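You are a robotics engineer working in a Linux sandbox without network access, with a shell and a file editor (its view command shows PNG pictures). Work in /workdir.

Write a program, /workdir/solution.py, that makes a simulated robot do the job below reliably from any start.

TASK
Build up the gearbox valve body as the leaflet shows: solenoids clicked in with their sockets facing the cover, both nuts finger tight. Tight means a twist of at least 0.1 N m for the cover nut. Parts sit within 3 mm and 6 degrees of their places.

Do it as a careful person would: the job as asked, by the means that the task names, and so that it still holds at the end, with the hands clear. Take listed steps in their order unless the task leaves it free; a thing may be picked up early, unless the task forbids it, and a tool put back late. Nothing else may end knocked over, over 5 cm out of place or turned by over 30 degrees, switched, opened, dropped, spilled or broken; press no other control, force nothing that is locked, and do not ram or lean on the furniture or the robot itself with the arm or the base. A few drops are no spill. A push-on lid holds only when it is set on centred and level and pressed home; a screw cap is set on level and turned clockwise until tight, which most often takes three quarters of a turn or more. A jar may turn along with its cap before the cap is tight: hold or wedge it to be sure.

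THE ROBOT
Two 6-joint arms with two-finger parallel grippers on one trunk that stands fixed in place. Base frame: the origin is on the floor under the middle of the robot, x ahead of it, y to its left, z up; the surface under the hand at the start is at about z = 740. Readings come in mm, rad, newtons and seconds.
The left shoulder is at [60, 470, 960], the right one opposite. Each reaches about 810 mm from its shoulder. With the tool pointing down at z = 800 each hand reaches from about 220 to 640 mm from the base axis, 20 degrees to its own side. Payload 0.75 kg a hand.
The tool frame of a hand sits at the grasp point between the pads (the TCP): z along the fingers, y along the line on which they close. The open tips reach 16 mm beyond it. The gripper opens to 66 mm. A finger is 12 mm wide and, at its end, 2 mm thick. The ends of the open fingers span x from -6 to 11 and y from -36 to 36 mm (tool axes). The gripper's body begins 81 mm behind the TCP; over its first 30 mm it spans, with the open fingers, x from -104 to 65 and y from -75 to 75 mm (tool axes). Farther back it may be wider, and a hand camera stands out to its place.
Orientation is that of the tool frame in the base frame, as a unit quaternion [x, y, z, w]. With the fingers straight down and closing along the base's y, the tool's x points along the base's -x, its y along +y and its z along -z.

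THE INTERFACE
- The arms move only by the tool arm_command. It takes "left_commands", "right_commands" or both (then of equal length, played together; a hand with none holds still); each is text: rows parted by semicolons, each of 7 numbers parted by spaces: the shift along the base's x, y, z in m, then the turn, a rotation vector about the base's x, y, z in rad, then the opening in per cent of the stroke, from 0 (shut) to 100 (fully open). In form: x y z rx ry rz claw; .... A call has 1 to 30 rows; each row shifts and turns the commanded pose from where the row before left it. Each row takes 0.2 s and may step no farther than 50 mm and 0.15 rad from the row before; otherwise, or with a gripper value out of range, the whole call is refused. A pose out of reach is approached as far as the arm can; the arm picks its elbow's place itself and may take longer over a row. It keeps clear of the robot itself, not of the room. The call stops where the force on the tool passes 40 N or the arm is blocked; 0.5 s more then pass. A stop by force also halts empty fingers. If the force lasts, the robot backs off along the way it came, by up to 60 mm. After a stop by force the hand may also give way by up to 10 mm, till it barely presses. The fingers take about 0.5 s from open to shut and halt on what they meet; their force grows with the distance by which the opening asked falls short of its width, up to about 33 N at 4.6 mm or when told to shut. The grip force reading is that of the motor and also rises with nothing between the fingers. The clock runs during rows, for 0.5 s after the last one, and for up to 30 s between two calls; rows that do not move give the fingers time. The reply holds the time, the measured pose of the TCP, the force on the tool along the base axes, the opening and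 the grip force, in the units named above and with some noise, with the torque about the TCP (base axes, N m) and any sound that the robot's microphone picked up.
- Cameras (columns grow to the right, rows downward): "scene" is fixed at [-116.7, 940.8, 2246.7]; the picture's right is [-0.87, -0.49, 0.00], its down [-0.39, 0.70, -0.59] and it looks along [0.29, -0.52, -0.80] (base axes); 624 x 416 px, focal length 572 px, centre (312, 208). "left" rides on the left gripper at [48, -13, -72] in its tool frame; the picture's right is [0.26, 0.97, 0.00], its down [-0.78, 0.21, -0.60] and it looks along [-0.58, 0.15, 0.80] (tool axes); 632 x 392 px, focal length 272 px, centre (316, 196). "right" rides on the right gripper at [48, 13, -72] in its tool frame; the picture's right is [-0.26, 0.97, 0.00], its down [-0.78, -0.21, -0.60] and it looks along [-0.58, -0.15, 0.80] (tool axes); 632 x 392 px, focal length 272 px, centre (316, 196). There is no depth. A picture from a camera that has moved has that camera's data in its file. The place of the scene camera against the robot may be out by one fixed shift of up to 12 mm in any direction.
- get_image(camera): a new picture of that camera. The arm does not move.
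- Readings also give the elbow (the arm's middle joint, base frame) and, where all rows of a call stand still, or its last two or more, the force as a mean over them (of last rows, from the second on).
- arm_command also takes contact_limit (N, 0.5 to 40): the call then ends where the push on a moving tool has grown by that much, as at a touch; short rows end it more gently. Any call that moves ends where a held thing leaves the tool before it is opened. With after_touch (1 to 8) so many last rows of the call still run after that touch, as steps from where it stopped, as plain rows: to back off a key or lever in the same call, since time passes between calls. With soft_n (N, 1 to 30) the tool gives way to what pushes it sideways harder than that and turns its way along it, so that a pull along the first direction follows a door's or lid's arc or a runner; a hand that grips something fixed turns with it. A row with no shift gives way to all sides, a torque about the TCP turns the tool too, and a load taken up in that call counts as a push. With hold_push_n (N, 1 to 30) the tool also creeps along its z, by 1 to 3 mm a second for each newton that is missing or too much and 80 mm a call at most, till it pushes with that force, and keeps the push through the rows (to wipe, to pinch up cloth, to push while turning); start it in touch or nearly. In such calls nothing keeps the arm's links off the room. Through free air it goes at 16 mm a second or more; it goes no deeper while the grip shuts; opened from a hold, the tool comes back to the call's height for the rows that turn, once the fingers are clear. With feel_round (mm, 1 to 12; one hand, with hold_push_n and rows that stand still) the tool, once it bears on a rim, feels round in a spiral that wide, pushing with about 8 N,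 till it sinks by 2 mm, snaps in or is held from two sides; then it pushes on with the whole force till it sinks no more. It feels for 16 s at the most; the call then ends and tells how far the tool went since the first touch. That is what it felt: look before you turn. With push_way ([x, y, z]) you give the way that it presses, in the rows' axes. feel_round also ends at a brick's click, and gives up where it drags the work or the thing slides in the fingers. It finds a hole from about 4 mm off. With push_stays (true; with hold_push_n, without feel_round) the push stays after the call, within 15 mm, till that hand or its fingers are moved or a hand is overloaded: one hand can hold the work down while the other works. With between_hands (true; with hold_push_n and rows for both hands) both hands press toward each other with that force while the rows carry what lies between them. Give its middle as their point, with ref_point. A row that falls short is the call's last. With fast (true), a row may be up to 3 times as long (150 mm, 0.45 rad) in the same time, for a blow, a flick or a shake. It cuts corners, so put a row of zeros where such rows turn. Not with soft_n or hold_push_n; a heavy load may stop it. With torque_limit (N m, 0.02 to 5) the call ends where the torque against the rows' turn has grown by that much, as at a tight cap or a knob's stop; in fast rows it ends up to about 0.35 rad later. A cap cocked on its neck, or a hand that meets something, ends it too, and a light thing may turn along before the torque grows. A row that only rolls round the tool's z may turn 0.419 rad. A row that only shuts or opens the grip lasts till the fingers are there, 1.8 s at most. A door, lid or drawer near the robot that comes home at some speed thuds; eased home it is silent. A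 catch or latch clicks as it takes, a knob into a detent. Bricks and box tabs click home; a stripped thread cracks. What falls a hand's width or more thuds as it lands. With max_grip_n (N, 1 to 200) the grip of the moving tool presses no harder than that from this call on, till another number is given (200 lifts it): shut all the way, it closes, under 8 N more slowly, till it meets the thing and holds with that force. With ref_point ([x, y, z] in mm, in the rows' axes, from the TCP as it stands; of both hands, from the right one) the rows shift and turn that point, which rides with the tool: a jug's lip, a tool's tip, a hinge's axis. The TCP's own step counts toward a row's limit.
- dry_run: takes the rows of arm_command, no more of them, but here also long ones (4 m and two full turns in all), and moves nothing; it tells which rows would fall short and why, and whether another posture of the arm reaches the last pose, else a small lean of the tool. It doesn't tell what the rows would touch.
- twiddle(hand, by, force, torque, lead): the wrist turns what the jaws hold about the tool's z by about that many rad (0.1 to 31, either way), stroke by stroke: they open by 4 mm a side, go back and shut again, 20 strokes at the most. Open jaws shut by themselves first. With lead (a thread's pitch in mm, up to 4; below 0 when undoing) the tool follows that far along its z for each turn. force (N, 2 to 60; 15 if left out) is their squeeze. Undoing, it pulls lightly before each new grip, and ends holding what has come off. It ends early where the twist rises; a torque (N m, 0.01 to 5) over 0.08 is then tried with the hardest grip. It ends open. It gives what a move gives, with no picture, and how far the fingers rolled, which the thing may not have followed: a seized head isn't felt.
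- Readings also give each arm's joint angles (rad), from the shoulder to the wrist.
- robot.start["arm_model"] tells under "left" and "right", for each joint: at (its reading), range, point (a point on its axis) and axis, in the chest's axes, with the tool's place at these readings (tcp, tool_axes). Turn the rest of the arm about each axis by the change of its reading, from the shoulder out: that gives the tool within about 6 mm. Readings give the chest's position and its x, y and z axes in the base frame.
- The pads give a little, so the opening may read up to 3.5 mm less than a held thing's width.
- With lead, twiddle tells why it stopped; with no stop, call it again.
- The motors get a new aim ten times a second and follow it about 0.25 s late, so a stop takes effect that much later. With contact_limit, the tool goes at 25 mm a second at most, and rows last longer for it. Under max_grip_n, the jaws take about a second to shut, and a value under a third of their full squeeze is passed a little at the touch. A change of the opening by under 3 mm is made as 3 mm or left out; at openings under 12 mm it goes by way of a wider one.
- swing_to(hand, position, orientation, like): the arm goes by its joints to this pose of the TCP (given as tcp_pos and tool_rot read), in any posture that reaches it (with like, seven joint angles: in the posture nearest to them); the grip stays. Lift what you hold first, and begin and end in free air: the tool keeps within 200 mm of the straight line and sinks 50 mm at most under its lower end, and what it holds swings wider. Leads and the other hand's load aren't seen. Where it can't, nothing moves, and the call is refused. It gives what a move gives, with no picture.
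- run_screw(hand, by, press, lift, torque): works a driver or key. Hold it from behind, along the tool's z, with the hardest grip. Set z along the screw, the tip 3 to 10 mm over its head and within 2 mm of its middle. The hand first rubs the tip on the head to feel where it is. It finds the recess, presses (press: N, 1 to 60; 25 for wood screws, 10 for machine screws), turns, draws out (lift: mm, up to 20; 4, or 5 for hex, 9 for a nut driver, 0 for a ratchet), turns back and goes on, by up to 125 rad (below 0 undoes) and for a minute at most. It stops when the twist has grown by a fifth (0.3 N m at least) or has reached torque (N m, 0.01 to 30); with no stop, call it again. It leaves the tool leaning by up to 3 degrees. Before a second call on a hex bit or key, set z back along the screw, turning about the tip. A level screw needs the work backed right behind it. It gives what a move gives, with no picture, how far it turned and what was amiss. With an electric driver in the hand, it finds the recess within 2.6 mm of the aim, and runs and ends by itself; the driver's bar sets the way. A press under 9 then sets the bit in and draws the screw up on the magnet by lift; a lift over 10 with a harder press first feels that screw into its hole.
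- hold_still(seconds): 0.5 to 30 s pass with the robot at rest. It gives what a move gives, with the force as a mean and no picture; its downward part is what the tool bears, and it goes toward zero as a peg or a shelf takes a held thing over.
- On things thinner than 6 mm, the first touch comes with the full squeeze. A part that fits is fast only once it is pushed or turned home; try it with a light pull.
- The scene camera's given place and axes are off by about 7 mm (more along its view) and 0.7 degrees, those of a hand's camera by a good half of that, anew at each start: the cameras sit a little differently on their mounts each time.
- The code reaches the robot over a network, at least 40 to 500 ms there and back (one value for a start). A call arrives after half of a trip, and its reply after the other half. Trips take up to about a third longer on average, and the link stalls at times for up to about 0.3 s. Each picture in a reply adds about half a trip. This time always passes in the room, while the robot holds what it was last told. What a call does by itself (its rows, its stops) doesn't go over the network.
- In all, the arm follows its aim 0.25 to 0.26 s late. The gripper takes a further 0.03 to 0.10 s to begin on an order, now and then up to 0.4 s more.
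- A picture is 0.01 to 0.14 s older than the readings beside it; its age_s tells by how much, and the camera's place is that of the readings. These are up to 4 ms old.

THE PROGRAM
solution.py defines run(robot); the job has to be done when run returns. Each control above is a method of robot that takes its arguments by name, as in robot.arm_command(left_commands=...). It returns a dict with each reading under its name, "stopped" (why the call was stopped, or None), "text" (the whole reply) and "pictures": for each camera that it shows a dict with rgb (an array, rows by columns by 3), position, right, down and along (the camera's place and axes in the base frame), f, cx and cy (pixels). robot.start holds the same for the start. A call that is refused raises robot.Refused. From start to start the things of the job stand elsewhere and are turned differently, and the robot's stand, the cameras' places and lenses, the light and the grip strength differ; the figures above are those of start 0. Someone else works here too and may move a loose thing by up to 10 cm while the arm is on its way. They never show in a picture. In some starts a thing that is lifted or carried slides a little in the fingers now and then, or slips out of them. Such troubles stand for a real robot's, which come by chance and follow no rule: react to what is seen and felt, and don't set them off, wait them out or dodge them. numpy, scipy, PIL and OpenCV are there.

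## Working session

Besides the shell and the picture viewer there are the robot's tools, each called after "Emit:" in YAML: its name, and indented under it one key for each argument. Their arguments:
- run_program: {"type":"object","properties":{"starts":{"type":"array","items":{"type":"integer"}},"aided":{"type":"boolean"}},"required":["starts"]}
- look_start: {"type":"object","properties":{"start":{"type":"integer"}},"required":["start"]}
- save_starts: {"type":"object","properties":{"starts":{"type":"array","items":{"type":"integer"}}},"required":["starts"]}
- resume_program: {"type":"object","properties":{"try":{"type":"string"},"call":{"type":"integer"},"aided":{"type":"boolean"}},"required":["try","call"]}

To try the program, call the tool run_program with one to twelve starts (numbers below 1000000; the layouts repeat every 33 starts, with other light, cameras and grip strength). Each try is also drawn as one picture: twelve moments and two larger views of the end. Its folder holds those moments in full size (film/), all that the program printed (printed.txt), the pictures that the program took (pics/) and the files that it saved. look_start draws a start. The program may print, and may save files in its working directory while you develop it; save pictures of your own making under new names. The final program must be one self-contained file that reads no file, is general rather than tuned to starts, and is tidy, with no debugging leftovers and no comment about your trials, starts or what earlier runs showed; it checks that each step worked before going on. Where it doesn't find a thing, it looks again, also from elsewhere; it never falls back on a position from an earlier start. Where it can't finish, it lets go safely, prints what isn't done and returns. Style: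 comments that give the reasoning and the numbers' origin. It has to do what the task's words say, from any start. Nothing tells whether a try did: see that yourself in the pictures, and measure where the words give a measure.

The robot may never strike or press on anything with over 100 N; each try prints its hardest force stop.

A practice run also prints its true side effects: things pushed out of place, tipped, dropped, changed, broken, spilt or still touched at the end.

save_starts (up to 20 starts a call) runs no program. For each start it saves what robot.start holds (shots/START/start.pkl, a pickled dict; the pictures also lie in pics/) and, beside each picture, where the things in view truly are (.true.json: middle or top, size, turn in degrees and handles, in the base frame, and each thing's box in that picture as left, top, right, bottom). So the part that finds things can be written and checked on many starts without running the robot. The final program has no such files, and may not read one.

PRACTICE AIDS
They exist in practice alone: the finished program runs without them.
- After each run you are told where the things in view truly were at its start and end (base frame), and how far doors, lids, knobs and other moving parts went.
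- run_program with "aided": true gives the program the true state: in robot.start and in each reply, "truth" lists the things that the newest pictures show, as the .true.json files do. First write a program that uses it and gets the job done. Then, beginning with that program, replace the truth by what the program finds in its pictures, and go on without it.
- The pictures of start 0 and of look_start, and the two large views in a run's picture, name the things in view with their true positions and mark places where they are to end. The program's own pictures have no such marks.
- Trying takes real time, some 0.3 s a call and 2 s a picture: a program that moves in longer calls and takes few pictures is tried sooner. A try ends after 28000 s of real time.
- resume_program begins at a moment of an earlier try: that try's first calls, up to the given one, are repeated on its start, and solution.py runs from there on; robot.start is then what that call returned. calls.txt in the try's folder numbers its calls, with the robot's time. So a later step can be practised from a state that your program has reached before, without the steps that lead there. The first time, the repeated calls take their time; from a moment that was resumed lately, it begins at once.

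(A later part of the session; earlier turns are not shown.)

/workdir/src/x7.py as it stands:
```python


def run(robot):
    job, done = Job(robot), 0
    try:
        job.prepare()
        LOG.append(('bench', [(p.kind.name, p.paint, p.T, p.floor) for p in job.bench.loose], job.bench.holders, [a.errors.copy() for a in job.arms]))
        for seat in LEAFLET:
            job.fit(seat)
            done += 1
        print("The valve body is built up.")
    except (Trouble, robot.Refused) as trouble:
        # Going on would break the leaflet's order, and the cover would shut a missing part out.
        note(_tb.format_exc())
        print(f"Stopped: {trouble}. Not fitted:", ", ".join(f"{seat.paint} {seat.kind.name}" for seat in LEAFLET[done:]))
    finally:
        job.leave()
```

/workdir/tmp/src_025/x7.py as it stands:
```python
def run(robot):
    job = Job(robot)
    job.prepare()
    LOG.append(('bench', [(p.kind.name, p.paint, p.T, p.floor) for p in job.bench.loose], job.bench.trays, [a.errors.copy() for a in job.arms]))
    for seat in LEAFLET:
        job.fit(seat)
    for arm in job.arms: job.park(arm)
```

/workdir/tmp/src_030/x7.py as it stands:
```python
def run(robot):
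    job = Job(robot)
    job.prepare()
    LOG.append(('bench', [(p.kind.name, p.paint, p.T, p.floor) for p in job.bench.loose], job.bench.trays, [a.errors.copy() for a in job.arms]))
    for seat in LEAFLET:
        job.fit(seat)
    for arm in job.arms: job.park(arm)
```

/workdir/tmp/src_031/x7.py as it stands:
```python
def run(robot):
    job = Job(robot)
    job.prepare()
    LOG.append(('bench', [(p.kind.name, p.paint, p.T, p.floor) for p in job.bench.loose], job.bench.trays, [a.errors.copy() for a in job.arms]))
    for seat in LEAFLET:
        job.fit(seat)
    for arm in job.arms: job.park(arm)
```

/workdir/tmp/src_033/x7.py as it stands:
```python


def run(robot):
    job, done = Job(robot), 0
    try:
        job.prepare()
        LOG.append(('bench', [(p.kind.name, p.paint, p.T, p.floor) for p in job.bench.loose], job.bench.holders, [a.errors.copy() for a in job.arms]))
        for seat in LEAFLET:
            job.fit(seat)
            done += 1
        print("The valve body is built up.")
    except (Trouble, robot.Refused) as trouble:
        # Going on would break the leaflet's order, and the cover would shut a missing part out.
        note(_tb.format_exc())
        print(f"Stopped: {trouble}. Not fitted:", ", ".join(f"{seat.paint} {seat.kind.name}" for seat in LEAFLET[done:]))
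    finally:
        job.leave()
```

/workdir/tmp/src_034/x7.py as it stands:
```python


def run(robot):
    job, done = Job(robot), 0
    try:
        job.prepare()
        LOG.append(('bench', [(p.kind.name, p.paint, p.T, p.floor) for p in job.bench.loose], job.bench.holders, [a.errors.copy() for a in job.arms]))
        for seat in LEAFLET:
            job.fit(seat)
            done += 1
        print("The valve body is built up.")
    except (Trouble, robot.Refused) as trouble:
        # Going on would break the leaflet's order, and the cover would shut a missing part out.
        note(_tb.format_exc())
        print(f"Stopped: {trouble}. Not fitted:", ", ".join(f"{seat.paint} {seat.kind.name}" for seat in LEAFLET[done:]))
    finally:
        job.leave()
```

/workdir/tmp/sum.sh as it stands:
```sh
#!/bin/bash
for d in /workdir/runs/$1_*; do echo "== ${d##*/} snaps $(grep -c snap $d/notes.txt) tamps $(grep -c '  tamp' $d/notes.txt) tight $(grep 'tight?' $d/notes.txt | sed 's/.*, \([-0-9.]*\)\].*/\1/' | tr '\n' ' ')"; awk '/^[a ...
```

```bash
cd /workdir; grep -n -B3 -A3 "tight?" runs/033_start47/notes.txt | cut -c1-200 | tail -60; echo; grep -n -B6 -A4 "tight?" runs/034_start66/notes.txt | cut -c1-260 | head -12
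```

```text
456-    open [ 0.68  0.91 -0.33] 2.62 [ 1.3 -1.   1.7] [0.04, 0.1, 0.01] 28.2
457-    shut [ 0.07  0.8  -0.93] 2.62 [-0.9  0.1  3.9] [0.0, 0.08, 0.04] 12.2
458-  #748 t=1419.6 arm_command stopped in row 24 (left hand): the torque grew by the amount asked; the commanded pose is now the measured one ['stopped in row 24 (left hand): the torque grew by the a
459:    tight? -1.35 [-0.11, -0.11, 0.25] 13.0 12.2
460-    body 85 0.94 [-0.46 -0.1   0.69 -0.   -0.04 -0.23]
461-    misfit 753 50 1.0 [1.] [-0.07  0.17  0.47  0.08 -0.05 20.85] 1.1
462-nut brass right stop [-165.   40.] [ 0. 35.  0.  0.] 13.74 0.0 105.0 call 753  
--
490-    open [0.63 0.23 0.68] 2.61 [ 1.4 -0.7  2.1] [0.11, 0.1, 0.03] 28.2
491-    shut [-0.99 -0.52  0.42] 2.61 [ 1.1 -1.4  5.1] [0.08, 0.12, 0.03] 12.2
492-  #842 t=1636.0 arm_command stopped in row 25 (left hand): the torque grew by the amount asked; the commanded pose is now the measured one ['stopped in row 25 (left hand): the torque grew by the a
493:    tight? -1.47 [0.17, 0.19, 0.17] 12.8 12.2
494-    body 110 0.98 [-7.03  5.34  0.4  -0.31 -0.13  0.1 ]
495-    misfit 847 14 0.33 [0.24] [-0.47  0.32 -6.85 -0.04 -0.01  1.36] 1.7
496-ASTRAY it has not come down tight
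--
506-    open [ 0.24 -0.16 -1.43] 2.62 [ 0.6 -0.7  2.3] [0.12, 0.1, 0.02] 28.0
507-    shut [-0.65 -0.49 -1.59] 2.62 [-3.   3.3  3.4] [0.01, 0.14, 0.02] 13.8
508-  #880 t=1692.8 arm_command stopped in row 7 (left hand): the torque grew by the amount asked; the commanded pose is now the measured one ['stopped in row 7 (left hand): the torque grew by the amo
509:    tight? 1.42 [0.09, 0.05, 0.13] 11.4 13.8
510-  #882 t=1696.5 arm_command stopped in row 4 (left hand): the held thing left the tool; the commanded pose is now the measured one ['stopped in row 4 (left hand): the held thing left the tool; the
511-    open [ 0.79  0.25 -1.49] 2.62 [ 1.5 -1.9  0.8] [0.08, 0.08, 0.0] 28.0
512-    shut [-0.69 -0.89 -2.19] 2.62 [0.3 1.1 9.3] [-0.19, 0.24, 0.07] 14.7
513-  #889 t=1707.9 arm_command stopped in row 6 (left hand): the torque grew by the amount asked; the commanded pose is now the measured one ['stopped in row 6 (left hand): the torque grew by the amo
514:    tight? 1.61 [0.03, -0.05, 0.05] 8.6 14.7
515-  #891 t=1712.0 arm_command stopped in row 3 (left hand): the held thing left the tool; the commanded pose is now the measured one ['stopped in row 3 (left hand): the held thing left the tool; the
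516-    open [-0.05  0.42 -1.15] 2.62 [ 0.2 -0.1  1.5] [0.11, 0.08, 0.03] 28.0
517-    shut [-0.75  0.2  -1.84] 2.62 [-6.2  7.1  2.2] [-0.1, -0.02, 0.05] 13.8
518-  #898 t=1723.8 arm_command stopped in row 7 (left hand): the torque grew by the amount asked; the commanded pose is now the measured one ['stopped in row 7 (left hand): the torque grew by the amo
519:    tight? 1.39 [0.0, -0.1, 0.11] 11.2 13.8
520-  #900 t=1727.0 arm_command stopped in row 3 (left hand): the force on the tool passed its limit at 40 N (the readings are from after the stop); the commanded pose is now the measured one ['stoppe
521-    open [ 0.8  -0.66 -0.45] 2.62 [ 0.4 -1.5  2.1] [0.05, 0.1, 0.02] 28.0
522-    shut [-0.14 -1.18 -2.03] 2.63 [ 0.7 -0.7  7.6] [-0.06, 0.19, 0.13] 13.4
--
524-    open [ 0.78 -1.46 -0.89] 2.62 [ 0.3 -0.2  2.2] [0.14, 0.02, 0.0] 28.0
525-    shut [-0.95  0.79 -0.9 ] 2.62 [ 7.9 -8.5  0.1] [0.08, 0.18, 0.04] 13.8
526-  #915 t=1752.6 arm_command stopped in row 7 (left hand): the torque grew by the amount asked; the commanded pose is now the measured one ['stopped in row 7 (left hand): the torque grew by the amo
527:    tight? 1.66 [0.01, 0.17, 0.21] 13.0 13.8
528-    body 113 0.99 [-7.52  5.35  1.25 -0.26 -0.16  0.4 ]
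529-    misfit 920 16 0.38 [0.33] [ -0.75   0.34 -10.2   -0.01  -0.    -0.69] 1.82
530-ASTRAY it has not come down tight
--
534-    open [ 0.13 -0.1  -2.63] 2.62 [ 3.  -2.5  1.6] [0.09, 0.07, 0.02] 28.0
535-    shut [ 0.51  2.31 -2.65] 2.62 [0.5 0.8 1.4] [-0.08, 0.13, 0.01] 13.8
536-  #932 t=1780.6 arm_command stopped in row 7 (left hand): the torque grew by the amount asked; the commanded pose is now the measured one ['stopped in row 7 (left hand): the torque grew by the amo
537:    tight? 1.66 [0.18, 0.27, 0.23] 13.6 13.8
538-    body 119 0.98 [-4.76  3.31  0.27 -0.17  0.05  0.4 ]
539-    misfit 937 31 0.74 [0.74] [-0.86  0.78 -8.41 -0.03 -0.09  6.18] 1.63
540-cpu 55.84

407-    shut [0.37 0.57 0.52] 2.62 [-0.4  1.3  1.8] [0.1, 0.09, 0.06] 12.2
408-    open [0.16 0.95 1.29] 2.62 [0.4 0.2 2.1] [0.08, 0.12, -0.01] 28.1
409-    shut [-0.04  0.96  0.78] 2.62 [-0.2  0.7  4. ] [0.05, 0.1, 0.05] 12.2
410-    open [-0.04 -0.23  0.89] 2.62 [ 0.7 -0.2  2.1] [0.04, 0.11, 0.01] 28.3
411-    shut [0.46 0.07 0.79] 2.62 [-0.4 -0.4  2.3] [0.05, 0.06, 0.0] 12.0
412-  #680 t=1098.9 arm_command stopped in row 24 (left hand): the torque grew by the amount asked; the commanded pose is now the measured one ['stopped in row 24 (left hand): the torque grew by the amount asked; the commanded pose is now the measured one']
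413:    tight? -1.3 [0.03, 0.0, 0.15] 12.7 12.0
414-    body 84 0.82 [-0.47  0.06 -0.01  0.05  0.01 -0.24]
415-    misfit 685 40 0.95 [0.95] [ 0.15  0.1  -0.3  -0.01  0.13 20.28] 1.18
416-nut brass right stop [-165.   40.] [ 0. 35.  0.  0.] 9.89 0.0 105.0 call 685  
417-  pick 690 42 1.0 1.0 [-0.31 -0.04 -0.18 -0.    0.    0.07]
--
```

```bash
cd /workdir; tmp/build.sh x7.py; wc -l solution.py
```

```text
1815 solution.py
```

Emit:
run_program:
  starts: [68,69,70,71,72,73,74,75,76,77,78,79]

```text
start 68: the program ran to its end; ended at 1412 s after 852 calls; force stops 0; side effects: none; picture: runs/035_start68/film.png
truly, at the start (base frame, mm): accumulator piston middle [496.0, -208.0, 752.0], turned -97.0 degrees; coil spring middle [407.0, -168.0, 762.0], turned -68.0 degrees; accumulator piston middle [539.0, -104.0, 752.0], turned -70.0 degrees; coil spring middle [426.0, -214.0, 762.0], turned -68.0 degrees; accumulator piston middle [581.0, -313.0, 752.0], turned -85.0 degrees; coil spring middle [389.0, -121.0, 762.0], turned -68.0 degrees; oil screen middle [337.0, -125.0, 766.0], turned -68.0 degrees; oil screen middle [352.0, -163.0, 766.0], turned -68.0 degrees; feed pipe middle [376.0, -225.0, 772.0], turned -68.0 degrees; accumulator cover middle [696.0, 295.0, 755.0], turned -101.0 degrees; shift solenoid middle [518.0, 425.0, 781.0], turned -83.0 degrees; shift solenoid middle [524.0, 376.0, 781.0], turned -83.0 degrees; shift solenoid middle [530.0, 326.0, 781.0], turned -83.0 degrees; shift solenoid middle [455.0, 418.0, 781.0], turned -83.0 degrees; shift solenoid middle [460.0, 368.0, 781.0], turned -83.0 degrees; shift solenoid middle [466.0, 319.0, 781.0], turned -83.0 degrees
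truly, at the end (base frame, mm): oil screen middle [493.0, 0.0, 788.0], turned -125.0 degrees; oil screen middle [493.0, -35.0, 788.0], turned -126.0 degrees; feed pipe middle [443.0, -18.0, 794.0], turned -90.0 degrees; accumulator cover middle [457.0, 115.0, 807.0], turned -90.0 degrees; shift solenoid middle [537.0, 185.0, 803.0], turned -90.0 degrees; shift solenoid middle [537.0, 17.0, 803.0], turned -90.0 degrees; shift solenoid middle [537.0, 59.0, 803.0], turned -91.0 degrees; shift solenoid middle [537.0, -25.0, 803.0], turned -90.0 degrees; shift solenoid middle [537.0, 143.0, 803.0], turned -90.0 degrees; shift solenoid middle [537.0, 101.0, 803.0], turned -90.0 degrees; cover nut middle [458.0, 37.0, 826.0], turned -80.0 degrees; spring holder middle [383.0, -180.0, 749.0], turned -68.0 degrees; solenoid holder middle [495.0, 373.0, 755.0], turned -83.0 degrees
The valve body is built up.

start 69: the program ran to its end; ended at 1497 s after 820 calls; force stops 0; side effects: none; picture: runs/035_start69/film.png
truly, at the start (base frame, mm): accumulator piston middle [646.0, -98.0, 752.0], turned -65.0 degrees; coil spring middle [396.0, -149.0, 762.0], turned -68.0 degrees; accumulator piston middle [556.0, -108.0, 752.0], turned -91.0 degrees; coil spring middle [415.0, -196.0, 762.0], turned -68.0 degrees; accumulator piston middle [501.0, -317.0, 752.0], turned -82.0 degrees; coil spring middle [377.0, -103.0, 762.0], turned -68.0 degrees; oil screen middle [325.0, -108.0, 766.0], turned -68.0 degrees; oil screen middle [340.0, -145.0, 766.0], turned -68.0 degrees; feed pipe middle [365.0, -207.0, 772.0], turned -68.0 degrees; accumulator cover middle [617.0, 391.0, 755.0], turned -97.0 degrees; shift solenoid middle [525.0, 393.0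, 781.0], turned -127.0 degrees; shift solenoid middle [494.0, 354.0, 781.0], turned -127.0 degrees; shift solenoid middle [464.0, 314.0, 781.0], turned -127.0 degrees; shift solenoid middle [474.0, 432.0, 781.0], turned -127.0 degrees; shift solenoid middle [443.0, 393.0, 781.0], turned -127.0 degrees; shift solenoid middle [413.0, 353.0, 781.0], turned -127.0 degrees
truly, at the end (base frame, mm): oil screen middle [493.0, 0.0, 788.0], turned -53.0 degrees; oil screen middle [493.0, -35.0, 788.0], turned -29.0 degrees; feed pipe middle [443.0, -18.0, 794.0], turned -90.0 degrees; accumulator cover middle [458.0, 115.0, 807.0], turned 90.0 degrees; shift solenoid middle [537.0, 17.0, 803.0], turned -89.0 degrees; shift solenoid middle [537.0, 185.0, 803.0], turned -90.0 degrees; shift solenoid middle [537.0, 59.0, 803.0], turned -91.0 degrees; shift solenoid middle [537.0, -25.0, 803.0], turned -90.0 degrees; shift solenoid middle [537.0, 101.0, 803.0], turned -90.0 degrees; shift solenoid middle [537.0, 143.0, 803.0], turned -90.0 degrees; cover nut middle [744.0, -109.0, 746.0], turned -72.0 degrees; cover nut middle [458.0, 193.0, 826.0], turned -68.0 degrees; spring holder middle [371.0, -160.0, 749.0], turned -68.0 degrees; solenoid holder middle [472.0, 371.0, 755.0], turned -127.0 degrees
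Stopped: none was found within reach. Not fitted: brass nut

start 70: the program ran to its end; ended at 1610 s after 882 calls; force stops 0; side effects: none; picture: runs/035_start70/film.png
truly, at the start (base frame, mm): coil spring middle [405.0, -158.0, 762.0], turned -113.0 degrees; accumulator piston middle [511.0, -208.0, 752.0], turned -98.0 degrees; coil spring middle [385.0, -204.0, 762.0], turned -113.0 degrees; accumulator piston middle [634.0, -309.0, 752.0], turned -73.0 degrees; coil spring middle [424.0, -112.0, 762.0], turned -113.0 degrees; oil screen middle [384.0, -78.0, 766.0], turned -113.0 degrees; oil screen middle [368.0, -115.0, 766.0], turned -113.0 degrees; feed pipe middle [342.0, -177.0, 772.0], turned -113.0 degrees; accumulator cover middle [647.0, 368.0, 755.0], turned -69.0 degrees; shift solenoid middle [473.0, 425.0, 781.0], turned -90.0 degrees; shift solenoid middle [473.0, 375.0, 781.0], turned -90.0 degrees; shift solenoid middle [473.0, 325.0, 781.0], turned -90.0 degrees; shift solenoid middle [409.0, 424.0, 781.0], turned -90.0 degrees; shift solenoid middle [409.0, 374.0, 781.0], turned -90.0 degrees; shift solenoid middle [409.0, 324.0, 781.0], turned -90.0 degrees; cover nut middle [508.0, -123.0, 746.0], turned -89.0 degrees
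truly, at the end (base frame, mm): oil screen middle [493.0, 0.0, 788.0], turned -95.0 degrees; oil screen middle [493.0, -35.0, 788.0], turned -84.0 degrees; feed pipe middle [443.0, -18.0, 794.0], turned -90.0 degrees; accumulator cover middle [458.0, 115.0, 807.0], turned -90.0 degrees; shift solenoid middle [537.0, 17.0, 803.0], turned -89.0 degrees; shift solenoid middle [537.0, 185.0, 803.0], turned -90.0 degrees; shift solenoid middle [537.0, 59.0, 803.0], turned -90.0 degrees; shift solenoid middle [537.0, -25.0, 803.0], turned -90.0 degrees; shift solenoid middle [537.0, 101.0, 803.0], turned -90.0 degrees; shift solenoid middle [537.0, 143.0, 803.0], turned -91.0 degrees; cover nut middle [458.0, 37.0, 826.0], turned -82.0 degrees; cover nut middle [458.0, 193.0, 826.0], turned -8.0 degrees; spring holder middle [382.0, -148.0, 749.0], turned -113.0 degrees; solenoid holder middle [445.0, 374.0, 755.0], turned -90.0 degrees
The valve body is built up.

start 71: the program ran to its end; ended at 1395 s after 874 calls; force stops 0; side effects: none; picture: runs/035_start71/film.png
truly, at the start (base frame, mm): accumulator piston middle [518.0, -137.0, 752.0], turned -94.0 degrees; coil spring middle [430.0, -188.0, 762.0], turned -101.0 degrees; accumulator piston middle [571.0, -236.0, 752.0], turned -72.0 degrees; coil spring middle [421.0, -238.0, 762.0], turned -101.0 degrees; accumulator piston middle [641.0, -290.0, 752.0], turned -84.0 degrees; coil spring middle [439.0, -139.0, 762.0], turned -101.0 degrees; oil screen middle [393.0, -115.0, 766.0], turned -101.0 degrees; oil screen middle [386.0, -155.0, 766.0], turned -101.0 degrees; feed pipe middle [373.0, -221.0, 772.0], turned -101.0 degrees; accumulator cover middle [581.0, 398.0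, 755.0], turned -87.0 degrees; shift solenoid middle [472.0, 372.0, 781.0], turned -83.0 degrees; shift solenoid middle [478.0, 323.0, 781.0], turned -83.0 degrees; shift solenoid middle [485.0, 273.0, 781.0], turned -83.0 degrees; shift solenoid middle [409.0, 364.0, 781.0], turned -83.0 degrees; shift solenoid middle [415.0, 314.0, 781.0], turned -83.0 degrees; shift solenoid middle [421.0, 265.0, 781.0], turned -83.0 degrees
truly, at the end (base frame, mm): oil screen middle [493.0, 0.0, 788.0], turned -60.0 degrees; oil screen middle [493.0, -34.0, 788.0], turned -112.0 degrees; feed pipe middle [443.0, -18.0, 794.0], turned -90.0 degrees; accumulator cover middle [457.0, 115.0, 807.0], turned -90.0 degrees; shift solenoid middle [537.0, 17.0, 803.0], turned -90.0 degrees; shift solenoid middle [537.0, 185.0, 803.0], turned -90.0 degrees; shift solenoid middle [537.0, 59.0, 803.0], turned -90.0 degrees; shift solenoid middle [537.0, -25.0, 803.0], turned -89.0 degrees; shift solenoid middle [537.0, 143.0, 803.0], turned -90.0 degrees; shift solenoid middle [537.0, 101.0, 803.0], turned -90.0 degrees; cover nut middle [458.0, 37.0, 826.0], turned -85.0 degrees; solenoid holder middle [451.0, 319.0, 755.0], turned -83.0 degrees; spring holder middle [402.0, -186.0, 749.0], turned -101.0 degrees
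The valve body is built up.

start 72: the program ran to its end; ended at 1463 s after 927 calls; force stops 0; side effects: none; picture: runs/035_start72/film.png
truly, at the start (base frame, mm): accumulator piston middle [560.0, -111.0, 752.0], turned -118.0 degrees; coil spring middle [387.0, -187.0, 762.0], turned -86.0 degrees; accumulator piston middle [634.0, -118.0, 752.0], turned -125.0 degrees; coil spring middle [391.0, -236.0, 762.0], turned -86.0 degrees; accumulator piston middle [523.0, -323.0, 752.0], turned -88.0 degrees; coil spring middle [383.0, -137.0, 762.0], turned -86.0 degrees; oil screen middle [332.0, -125.0, 766.0], turned -86.0 degrees; oil screen middle [335.0, -165.0, 766.0], turned -86.0 degrees; feed pipe middle [340.0, -232.0, 772.0], turned -86.0 degrees; accumulator cover middle [548.0, 426.0, 755.0], turned -100.0 degrees; shift solenoid middle [397.0, 416.0, 781.0], turned -83.0 degrees; shift solenoid middle [403.0, 366.0, 781.0], turned -83.0 degrees; shift solenoid middle [410.0, 317.0, 781.0], turned -83.0 degrees; shift solenoid middle [334.0, 408.0, 781.0], turned -83.0 degrees; shift solenoid middle [340.0, 358.0, 781.0], turned -83.0 degrees; shift solenoid middle [346.0, 309.0, 781.0], turned -83.0 degrees
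truly, at the end (base frame, mm): oil screen middle [493.0, 0.0, 788.0], turned -71.0 degrees; oil screen middle [493.0, -35.0, 788.0], turned -26.0 degrees; feed pipe middle [443.0, -18.0, 794.0], turned -90.0 degrees; accumulator cover middle [458.0, 115.0, 807.0], turned 90.0 degrees; shift solenoid middle [537.0, 17.0, 803.0], turned -90.0 degrees; shift solenoid middle [537.0, 185.0, 803.0], turned -90.0 degrees; shift solenoid middle [537.0, 59.0, 803.0], turned -90.0 degrees; shift solenoid middle [537.0, -25.0, 803.0], turned -89.0 degrees; shift solenoid middle [537.0, 143.0, 803.0], turned -90.0 degrees; shift solenoid middle [537.0, 101.0, 803.0], turned -90.0 degrees; cover nut middle [458.0, 37.0, 826.0], turned -23.0 degrees; spring holder middle [362.0, -191.0, 749.0], turned -85.0 degrees; solenoid holder middle [375.0, 363.0, 755.0], turned -83.0 degrees
The valve body is built up.

start 73: the program ran to its end; ended at 1455 s after 809 calls; force stops 0; side effects: none; picture: runs/035_start73/film.png
truly, at the start (base frame, mm): accumulator piston middle [514.0, -257.0, 752.0], turned -97.0 degrees; coil spring middle [402.0, -297.0, 762.0], turned -65.0 degrees; accumulator piston middle [572.0, -229.0, 752.0], turned -76.0 degrees; coil spring middle [422.0, -343.0, 762.0], turned -65.0 degrees; accumulator piston middle [701.0, -271.0, 752.0], turned -69.0 degrees; coil spring middle [381.0, -252.0, 762.0], turned -65.0 degrees; oil screen middle [329.0, -259.0, 766.0], turned -65.0 degrees; oil screen middle [346.0, -296.0, 766.0], turned -65.0 degrees; feed pipe middle [374.0, -356.0, 772.0], turned -65.0 degrees; accumulator cover middle [669.0, 131.0, 755.0], turned -80.0 degrees; shift solenoid middle [474.0, 302.0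, 781.0], turned -119.0 degrees; shift solenoid middle [449.0, 258.0, 781.0], turned -119.0 degrees; shift solenoid middle [425.0, 215.0, 781.0], turned -119.0 degrees; shift solenoid middle [418.0, 333.0, 781.0], turned -119.0 degrees; shift solenoid middle [393.0, 289.0, 781.0], turned -119.0 degrees; shift solenoid middle [369.0, 246.0, 781.0], turned -119.0 degrees
truly, at the end (base frame, mm): oil screen middle [493.0, -100.0, 788.0], turned -64.0 degrees; oil screen middle [493.0, -135.0, 788.0], turned -80.0 degrees; feed pipe middle [443.0, -118.0, 794.0], turned 90.0 degrees; accumulator cover middle [458.0, 15.0, 807.0], turned -90.0 degrees; shift solenoid middle [537.0, -83.0, 803.0], turned -90.0 degrees; shift solenoid middle [537.0, 85.0, 803.0], turned -90.0 degrees; shift solenoid middle [537.0, -41.0, 803.0], turned -91.0 degrees; shift solenoid middle [537.0, -125.0, 803.0], turned -90.0 degrees; shift solenoid middle [537.0, 1.0, 803.0], turned -90.0 degrees; shift solenoid middle [537.0, 43.0, 803.0], turned -90.0 degrees; cover nut middle [458.0, 93.0, 826.0], turned -22.0 degrees; cover nut middle [458.0, -63.0, 826.0], turned 9.0 degrees; spring holder middle [376.0, -308.0, 749.0], turned -67.0 degrees; solenoid holder middle [423.0, 273.0, 755.0], turned -119.0 degrees
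The valve body is built up.

start 74: the program ran to its end; ended at 1582 s after 850 calls; force stops 0; side effects: none; picture: runs/035_start74/film.png
truly, at the start (base frame, mm): accumulator piston middle [567.0, -92.0, 752.0], turned -78.0 degrees; coil spring middle [399.0, -255.0, 762.0], turned -126.0 degrees; accumulator piston middle [576.0, -226.0, 752.0], turned -85.0 degrees; coil spring middle [369.0, -295.0, 762.0], turned -126.0 degrees; accumulator piston middle [537.0, -159.0, 752.0], turned -52.0 degrees; coil spring middle [428.0, -214.0, 762.0], turned -126.0 degrees; oil screen middle [396.0, -173.0, 766.0], turned -126.0 degrees; oil screen middle [373.0, -205.0, 766.0], turned -126.0 degrees; feed pipe middle [333.0, -259.0, 772.0], turned -126.0 degrees; accumulator cover middle [657.0, 326.0, 755.0], turned -98.0 degrees; shift solenoid middle [495.0, 434.0, 781.0], turned -107.0 degrees; shift solenoid middle [481.0, 386.0, 781.0], turned -107.0 degrees; shift solenoid middle [466.0, 339.0, 781.0], turned -107.0 degrees; shift solenoid middle [434.0, 453.0, 781.0], turned -107.0 degrees; shift solenoid middle [420.0, 405.0, 781.0], turned -107.0 degrees; shift solenoid middle [405.0, 357.0, 781.0], turned -107.0 degrees
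truly, at the end (base frame, mm): oil screen middle [493.0, 0.0, 788.0], turned -65.0 degrees; oil screen middle [493.0, -35.0, 788.0], turned -65.0 degrees; feed pipe middle [443.0, -18.0, 794.0], turned -90.0 degrees; accumulator cover middle [458.0, 115.0, 807.0], turned -90.0 degrees; shift solenoid middle [537.0, 17.0, 803.0], turned -90.0 degrees; shift solenoid middle [537.0, 185.0, 803.0], turned -90.0 degrees; shift solenoid middle [537.0, 59.0, 803.0], turned -90.0 degrees; shift solenoid middle [537.0, -25.0, 803.0], turned -90.0 degrees; shift solenoid middle [537.0, 101.0, 803.0], turned -90.0 degrees; shift solenoid middle [537.0, 143.0, 803.0], turned -90.0 degrees; cover nut middle [458.0, 193.0, 826.0], turned -7.0 degrees; cover nut middle [458.0, 37.0, 826.0], turned -80.0 degrees; spring holder middle [375.0, -243.0, 749.0], turned -127.0 degrees; solenoid holder middle [454.0, 395.0, 755.0], turned -107.0 degrees
The valve body is built up.

start 75: the program ran to its end; ended at 1448 s after 918 calls; force stops 0; side effects: none; picture: runs/035_start75/film.png
truly, at the start (base frame, mm): accumulator piston middle [609.0, -117.0, 752.0], turned -119.0 degrees; coil spring middle [491.0, -237.0, 762.0], turned -81.0 degrees; accumulator piston middle [585.0, -234.0, 752.0], turned -88.0 degrees; coil spring middle [499.0, -287.0, 762.0], turned -81.0 degrees; accumulator piston middle [572.0, -329.0, 752.0], turned -125.0 degrees; coil spring middle [483.0, -188.0, 762.0], turned -81.0 degrees; oil screen middle [431.0, -181.0, 766.0], turned -81.0 degrees; oil screen middle [438.0, -221.0, 766.0], turned -81.0 degrees; feed pipe middle [449.0, -287.0, 772.0], turned -81.0 degrees; accumulator cover middle [643.0, 372.0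, 755.0], turned -119.0 degrees; shift solenoid middle [456.0, 402.0, 781.0], turned -117.0 degrees; shift solenoid middle [433.0, 358.0, 781.0], turned -117.0 degrees; shift solenoid middle [410.0, 313.0, 781.0], turned -117.0 degrees; shift solenoid middle [399.0, 431.0, 781.0], turned -117.0 degrees; shift solenoid middle [376.0, 387.0, 781.0], turned -117.0 degrees; shift solenoid middle [353.0, 342.0, 781.0], turned -117.0 degrees
truly, at the end (base frame, mm): oil screen middle [493.0, 0.0, 788.0], turned -26.0 degrees; oil screen middle [494.0, -35.0, 788.0], turned -25.0 degrees; feed pipe middle [443.0, -18.0, 794.0], turned -90.0 degrees; accumulator cover middle [458.0, 116.0, 807.0], turned 90.0 degrees; shift solenoid middle [537.0, 17.0, 803.0], turned -90.0 degrees; shift solenoid middle [537.0, 185.0, 803.0], turned -90.0 degrees; shift solenoid middle [537.0, 59.0, 803.0], turned -90.0 degrees; shift solenoid middle [537.0, -25.0, 803.0], turned -90.0 degrees; shift solenoid middle [537.0, 101.0, 803.0], turned -90.0 degrees; shift solenoid middle [537.0, 143.0, 803.0], turned -90.0 degrees; cover nut middle [458.0, 37.0, 826.0], turned -88.0 degrees; cover nut middle [458.0, 193.0, 826.0], turned -85.0 degrees; spring holder middle [466.0, -241.0, 749.0], turned -81.0 degrees; solenoid holder middle [405.0, 371.0, 755.0], turned -116.0 degrees
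The valve body is built up.

start 76: the program ran to its end; ended at 1338 s after 831 calls; force stops 0; side effects: none; picture: runs/035_start76/film.png
truly, at the start (base frame, mm): accumulator piston middle [558.0, -140.0, 752.0], turned -55.0 degrees; coil spring middle [420.0, -241.0, 762.0], turned -96.0 degrees; accumulator piston middle [615.0, -86.0, 752.0], turned -64.0 degrees; coil spring middle [414.0, -291.0, 762.0], turned -96.0 degrees; accumulator piston middle [676.0, -293.0, 752.0], turned -78.0 degrees; coil spring middle [425.0, -192.0, 762.0], turned -96.0 degrees; oil screen middle [377.0, -171.0, 766.0], turned -96.0 degrees; oil screen middle [373.0, -211.0, 766.0], turned -96.0 degrees; feed pipe middle [365.0, -278.0, 772.0], turned -96.0 degrees; accumulator cover middle [593.0, 395.0, 755.0], turned -122.0 degrees; shift solenoid middle [435.0, 441.0, 781.0], turned -83.0 degrees; shift solenoid middle [441.0, 391.0, 781.0], turned -83.0 degrees; shift solenoid middle [447.0, 342.0, 781.0], turned -83.0 degrees; shift solenoid middle [371.0, 433.0, 781.0], turned -83.0 degrees; shift solenoid middle [378.0, 383.0, 781.0], turned -83.0 degrees; shift solenoid middle [384.0, 334.0, 781.0], turned -83.0 degrees
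truly, at the end (base frame, mm): oil screen middle [493.0, 0.0, 788.0], turned -146.0 degrees; oil screen middle [494.0, -35.0, 788.0], turned -34.0 degrees; feed pipe middle [443.0, -18.0, 794.0], turned -90.0 degrees; accumulator cover middle [458.0, 115.0, 807.0], turned 90.0 degrees; shift solenoid middle [537.0, 185.0, 803.0], turned -90.0 degrees; shift solenoid middle [537.0, 17.0, 803.0], turned -90.0 degrees; shift solenoid middle [537.0, 59.0, 803.0], turned -90.0 degrees; shift solenoid middle [537.0, -25.0, 803.0], turned -90.0 degrees; shift solenoid middle [537.0, 143.0, 803.0], turned -90.0 degrees; shift solenoid middle [537.0, 101.0, 803.0], turned -90.0 degrees; cover nut middle [458.0, 37.0, 826.0], turned 73.0 degrees; spring holder middle [393.0, -241.0, 749.0], turned -97.0 degrees; solenoid holder middle [413.0, 388.0, 755.0], turned -83.0 degrees
The valve body is built up.

start 77: the program ran to its end; ended at 1322 s after 842 calls; force stops 0; side effects: none; picture: runs/035_start77/film.png
truly, at the start (base frame, mm): accumulator piston middle [579.0, -110.0, 752.0], turned -101.0 degrees; coil spring middle [474.0, -209.0, 762.0], turned -112.0 degrees; accumulator piston middle [558.0, -179.0, 752.0], turned -101.0 degrees; coil spring middle [456.0, -255.0, 762.0], turned -112.0 degrees; accumulator piston middle [579.0, -241.0, 752.0], turned -107.0 degrees; coil spring middle [493.0, -162.0, 762.0], turned -112.0 degrees; oil screen middle [452.0, -130.0, 766.0], turned -112.0 degrees; oil screen middle [437.0, -167.0, 766.0], turned -112.0 degrees; feed pipe middle [412.0, -229.0, 772.0], turned -112.0 degrees; accumulator cover middle [701.0, 269.0, 755.0], turned -93.0 degrees; shift solenoid middle [482.0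, 463.0, 781.0], turned -57.0 degrees; shift solenoid middle [509.0, 421.0, 781.0], turned -57.0 degrees; shift solenoid middle [536.0, 378.0, 781.0], turned -57.0 degrees; shift solenoid middle [428.0, 428.0, 781.0], turned -57.0 degrees; shift solenoid middle [455.0, 386.0, 781.0], turned -57.0 degrees; shift solenoid middle [482.0, 344.0, 781.0], turned -57.0 degrees
truly, at the end (base frame, mm): oil screen middle [493.0, 0.0, 788.0], turned -65.0 degrees; oil screen middle [493.0, -35.0, 788.0], turned -65.0 degrees; feed pipe middle [443.0, -18.0, 794.0], turned -90.0 degrees; accumulator cover middle [458.0, 114.0, 807.0], turned -90.0 degrees; shift solenoid middle [537.0, 185.0, 803.0], turned -90.0 degrees; shift solenoid middle [537.0, 17.0, 803.0], turned -90.0 degrees; shift solenoid middle [537.0, 59.0, 803.0], turned -90.0 degrees; shift solenoid middle [537.0, -25.0, 803.0], turned -90.0 degrees; shift solenoid middle [537.0, 143.0, 803.0], turned -90.0 degrees; shift solenoid middle [537.0, 101.0, 803.0], turned -90.0 degrees; cover nut middle [458.0, 37.0, 826.0], turned 37.0 degrees; cover nut middle [458.0, 193.0, 826.0], turned 50.0 degrees; spring holder middle [449.0, -200.0, 749.0], turned -111.0 degrees; solenoid holder middle [483.0, 406.0, 755.0], turned -58.0 degrees
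The valve body is built up.

start 78: the program ran to its end; ended at 1248 s after 776 calls; force stops 0; side effects: none; picture: runs/035_start78/film.png
truly, at the start (base frame, mm): accumulator piston middle [653.0, -161.0, 752.0], turned -114.0 degrees; coil spring middle [493.0, -330.0, 762.0], turned -96.0 degrees; accumulator piston middle [558.0, -269.0, 752.0], turned -71.0 degrees; coil spring middle [487.0, -380.0, 762.0], turned -96.0 degrees; accumulator piston middle [653.0, -398.0, 752.0], turned -113.0 degrees; coil spring middle [498.0, -280.0, 762.0], turned -96.0 degrees; oil screen middle [450.0, -260.0, 766.0], turned -96.0 degrees; oil screen middle [446.0, -300.0, 766.0], turned -96.0 degrees; feed pipe middle [439.0, -366.0, 772.0], turned -96.0 degrees; accumulator cover middle [673.0, 136.0, 755.0], turned -89.0 degrees; shift solenoid middle [464.0, 295.0, 781.0], turned -79.0 degrees; shift solenoid middle [473.0, 246.0, 781.0], turned -79.0 degrees; shift solenoid middle [483.0, 197.0, 781.0], turned -79.0 degrees; shift solenoid middle [401.0, 282.0, 781.0], turned -79.0 degrees; shift solenoid middle [410.0, 233.0, 781.0], turned -79.0 degrees; shift solenoid middle [420.0, 184.0, 781.0], turned -79.0 degrees
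truly, at the end (base frame, mm): oil screen middle [493.0, -100.0, 788.0], turned -82.0 degrees; oil screen middle [492.0, -135.0, 788.0], turned -112.0 degrees; feed pipe middle [443.0, -118.0, 794.0], turned -90.0 degrees; accumulator cover middle [458.0, 15.0, 807.0], turned -90.0 degrees; shift solenoid middle [537.0, -83.0, 803.0], turned -89.0 degrees; shift solenoid middle [537.0, 85.0, 803.0], turned -90.0 degrees; shift solenoid middle [537.0, -41.0, 803.0], turned -90.0 degrees; shift solenoid middle [537.0, -125.0, 803.0], turned -90.0 degrees; shift solenoid middle [537.0, 43.0, 803.0], turned -90.0 degrees; shift solenoid middle [537.0, 1.0, 803.0], turned -90.0 degrees; cover nut middle [458.0, 93.0, 826.0], turned -82.0 degrees; cover nut middle [458.0, -63.0, 826.0], turned -47.0 degrees; spring holder middle [466.0, -328.0, 749.0], turned -96.0 degrees; solenoid holder middle [444.0, 242.0, 755.0], turned -79.0 degrees
The valve body is built up.

start 79: the program ran to its end; ended at 1306 s after 797 calls; force stops 0; side effects: none; picture: runs/035_start79/film.png
truly, at the start (base frame, mm): accumulator piston middle [565.0, -151.0, 752.0], turned -107.0 degrees; coil spring middle [386.0, -176.0, 762.0], turned -56.0 degrees; accumulator piston middle [694.0, -146.0, 752.0], turned -129.0 degrees; coil spring middle [415.0, -217.0, 762.0], turned -56.0 degrees; accumulator piston middle [610.0, -314.0, 752.0], turned -96.0 degrees; coil spring middle [358.0, -134.0, 762.0], turned -56.0 degrees; oil screen middle [308.0, -150.0, 766.0], turned -56.0 degrees; oil screen middle [331.0, -183.0, 766.0], turned -56.0 degrees; feed pipe middle [369.0, -238.0, 772.0], turned -56.0 degrees; accumulator cover middle [677.0, 269.0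, 755.0], turned -68.0 degrees; shift solenoid middle [455.0, 459.0, 781.0], turned -57.0 degrees; shift solenoid middle [482.0, 417.0, 781.0], turned -57.0 degrees; shift solenoid middle [510.0, 375.0, 781.0], turned -57.0 degrees; shift solenoid middle [401.0, 424.0, 781.0], turned -57.0 degrees; shift solenoid middle [429.0, 382.0, 781.0], turned -57.0 degrees; shift solenoid middle [456.0, 340.0, 781.0], turned -57.0 degrees
truly, at the end (base frame, mm): oil screen middle [493.0, -35.0, 788.0], turned -10.0 degrees; oil screen middle [493.0, 0.0, 788.0], turned 0.0 degrees; feed pipe middle [443.0, -18.0, 794.0], turned -90.0 degrees; accumulator cover middle [458.0, 115.0, 807.0], turned -90.0 degrees; shift solenoid middle [537.0, 185.0, 803.0], turned -90.0 degrees; shift solenoid middle [537.0, 17.0, 803.0], turned -90.0 degrees; shift solenoid middle [537.0, 59.0, 803.0], turned -89.0 degrees; shift solenoid middle [537.0, -25.0, 803.0], turned -89.0 degrees; shift solenoid middle [537.0, 143.0, 803.0], turned -90.0 degrees; shift solenoid middle [537.0, 101.0, 803.0], turned -90.0 degrees; cover nut middle [458.0, 37.0, 826.0], turned -84.0 degrees; cover nut middle [458.0, 193.0, 826.0], turned -68.0 degrees; spring holder middle [364.0, -189.0, 749.0], turned -56.0 degrees; solenoid holder middle [456.0, 403.0, 755.0], turned -57.0 degrees
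The valve body is built up.
```

```bash
cd /workdir; tmp/sum.sh 035; d=runs/035_start69; grep -n -E "^search|ASTRAY|^nut|^cover" $d/notes.txt | cut -c1-260 | tail -24
```

```text
== 035_start68 snaps 6 tamps 3 tight 0.21 0.23 
    nut brass right stop ASTRAY it is no longer where it was
== 035_start69 snaps 6 tamps 3 tight 0.39 
    nut brass right stop ASTRAY it is no longer where it was
== 035_start70 snaps 6 tamps 3 tight 0.31 0.3 
    solenoid yellow left [49.9 ASTRAY it slipped out of the fingers
    piston grey left [-34.2 ASTRAY it slipped out of the fingers
== 035_start71 snaps 6 tamps 4 tight 0.33 0.32 
    piston grey right stop ASTRAY it is no longer where it was
== 035_start72 snaps 6 tamps 3 tight 0.31 0.36 
== 035_start73 snaps 6 tamps 3 tight 0.19 0.25 
== 035_start74 snaps 6 tamps 3 tight 0.16 0.2 
    nut brass left [-34.2 ASTRAY it slipped out of the fingers
== 035_start75 snaps 6 tamps 3 tight 0.29 0.34 
== 035_start76 snaps 6 tamps 3 tight 0.31 0.27 
== 035_start77 snaps 6 tamps 3 tight 0.25 0.26 
    cover grey left [-34.2 ASTRAY it is no longer where it was
== 035_start78 snaps 6 tamps 3 tight 0.34 0.29 
    cover grey left [-34.2 ASTRAY it is no longer where it was
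== 035_start79 snaps 6 tamps 3 tight 0.36 0.32 
    piston grey left [-34.2 ASTRAY it is no longer where it was
2:search left [('sol', 'gre', 0, 1.56, True), ('cov', 'gre', 0, 1.44, True), ('sol', 'blu', 0, 1.27, True), ('sol', 'yel', 0, 0.94, True), ('sol', 'blu', 0, 0.77, True), ('sol', 'yel', 0, 0.69, True), ('sol', 'ora', 0, 0.63, True)] 0
4:search right [('nut', 'bra', 0, 1.72, True), ('pis', 'gre', 0, 1.69, True), ('spr', 'whi', 0, 1.34, True), ('scr', 'bla', 0, 1.26, True), ('pip', 'bra', 0, 1.26, True), ('nut', 'bra', 0, 1.15, True), ('scr', 'bla', 0, 0.59, True), ('pis', 'gre', 0, 0.57, Tru
369:cover grey left  [-34.2  35.1] [90.  0.  0.  0.] 0.75 180.0 180.0 call 616  
388:nut brass right stop [-165.   40.] [ 0. 30.  0.  0.] 6.79 0.0 90.0 call 646  
392:ASTRAY it is no longer where it was
393:search right [('nut', 'bra', 0, 2.34, 207, -249, -52, 40, False), ('nut', 'bra', 0, 2.18, 251, -190, -52, 71, True), ('nut', 'bra', 1, 1.3, 251, -190, -52, 0, False), ('nut', 'bra', 1, 1.06, 207, -249, -52, 0, False), ('nut', 'bra', 2, 0.78, 243, -191, -52
394:nut brass right stop [-165.   80.] [ 0. 40.  0.  0.] 11.12 0.0 90.0 call 657  
400:nut brass left  [-34.2 113.1] [0. 0. 0. 0.] 0.11 -120.0 -30.0 call 672  
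428:search right [('nut', 'bra', 2, 0.28, -22, -27, -52, 150, False), ('nut', 'bra', 1, 0.25, 251, -189, -52, 0, False), ('nut', 'bra', 2, 0.23, 233, -194, -52, -173, False), ('nut', 'bra', 0, 0.21, 251, -189, -52, 18, False), ('nut', 'bra', 2, 0.2, -10, -53, 
429:search right [('nut', 'bra', 1, 1.4, 251, -190, -52, 0, True), ('nut', 'bra', 2, 0.9, -51, -120, 0, -130, False), ('nut', 'bra', 0, 0.75, 251, -190, -52, 21, False), ('nut', 'bra', 2, 0.73, -33, -111, -22, -54, False), ('nut', 'bra', 2, 0.61, 244, -190, -5
430:search right [('nut', 'bra', 2, 0.29, -21, -25, -52, 153, False), ('nut', 'bra', 2, 0.29, 245, -194, -52, -32, False), ('nut', 'bra', 2, 0.26, -52, -124, 0, -127, False), ('nut', 'bra', 2, 0.26, -21, -76, -52, -135, False), ('nut', 'bra', 2, 0.23, -50, -11
431:search right [('nut', 'bra', 2, 0.8, -51, -121, 0, -120, False), ('nut', 'bra', 2, 0.76, 244, -189, -52, -94, True), ('nut', 'bra', 0, 0.74, 250, -190, -52, 18, False), ('nut', 'bra', 2, 0.71, -33, -111, -22, -54, False), ('nut', 'bra', 2, 0.42, -51, -87, 
432:search right [('nut', 'bra', 2, 0.36, -37, -99, -22, 151, False), ('nut', 'bra', 2, 0.28, -51, -119, 0, 149, False), ('nut', 'bra', 2, 0.21, -40, -104, -22, -129, False), ('nut', 'bra', 0, 0.2, 250, -190, -52, 27, False)] 1
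433:search right [('nut', 'bra', 2, 0.99, -43, -113, -22, -125, False), ('nut', 'bra', 0, 0.75, 251, -189, -52, 18, True), ('nut', 'bra', 2, 0.53, -53, -120, 0, -159, False), ('nut', 'bra', 2, 0.39, -37, -61, -34, 149, False), ('nut', 'bra', 2, 0.38, -30, -91,
```

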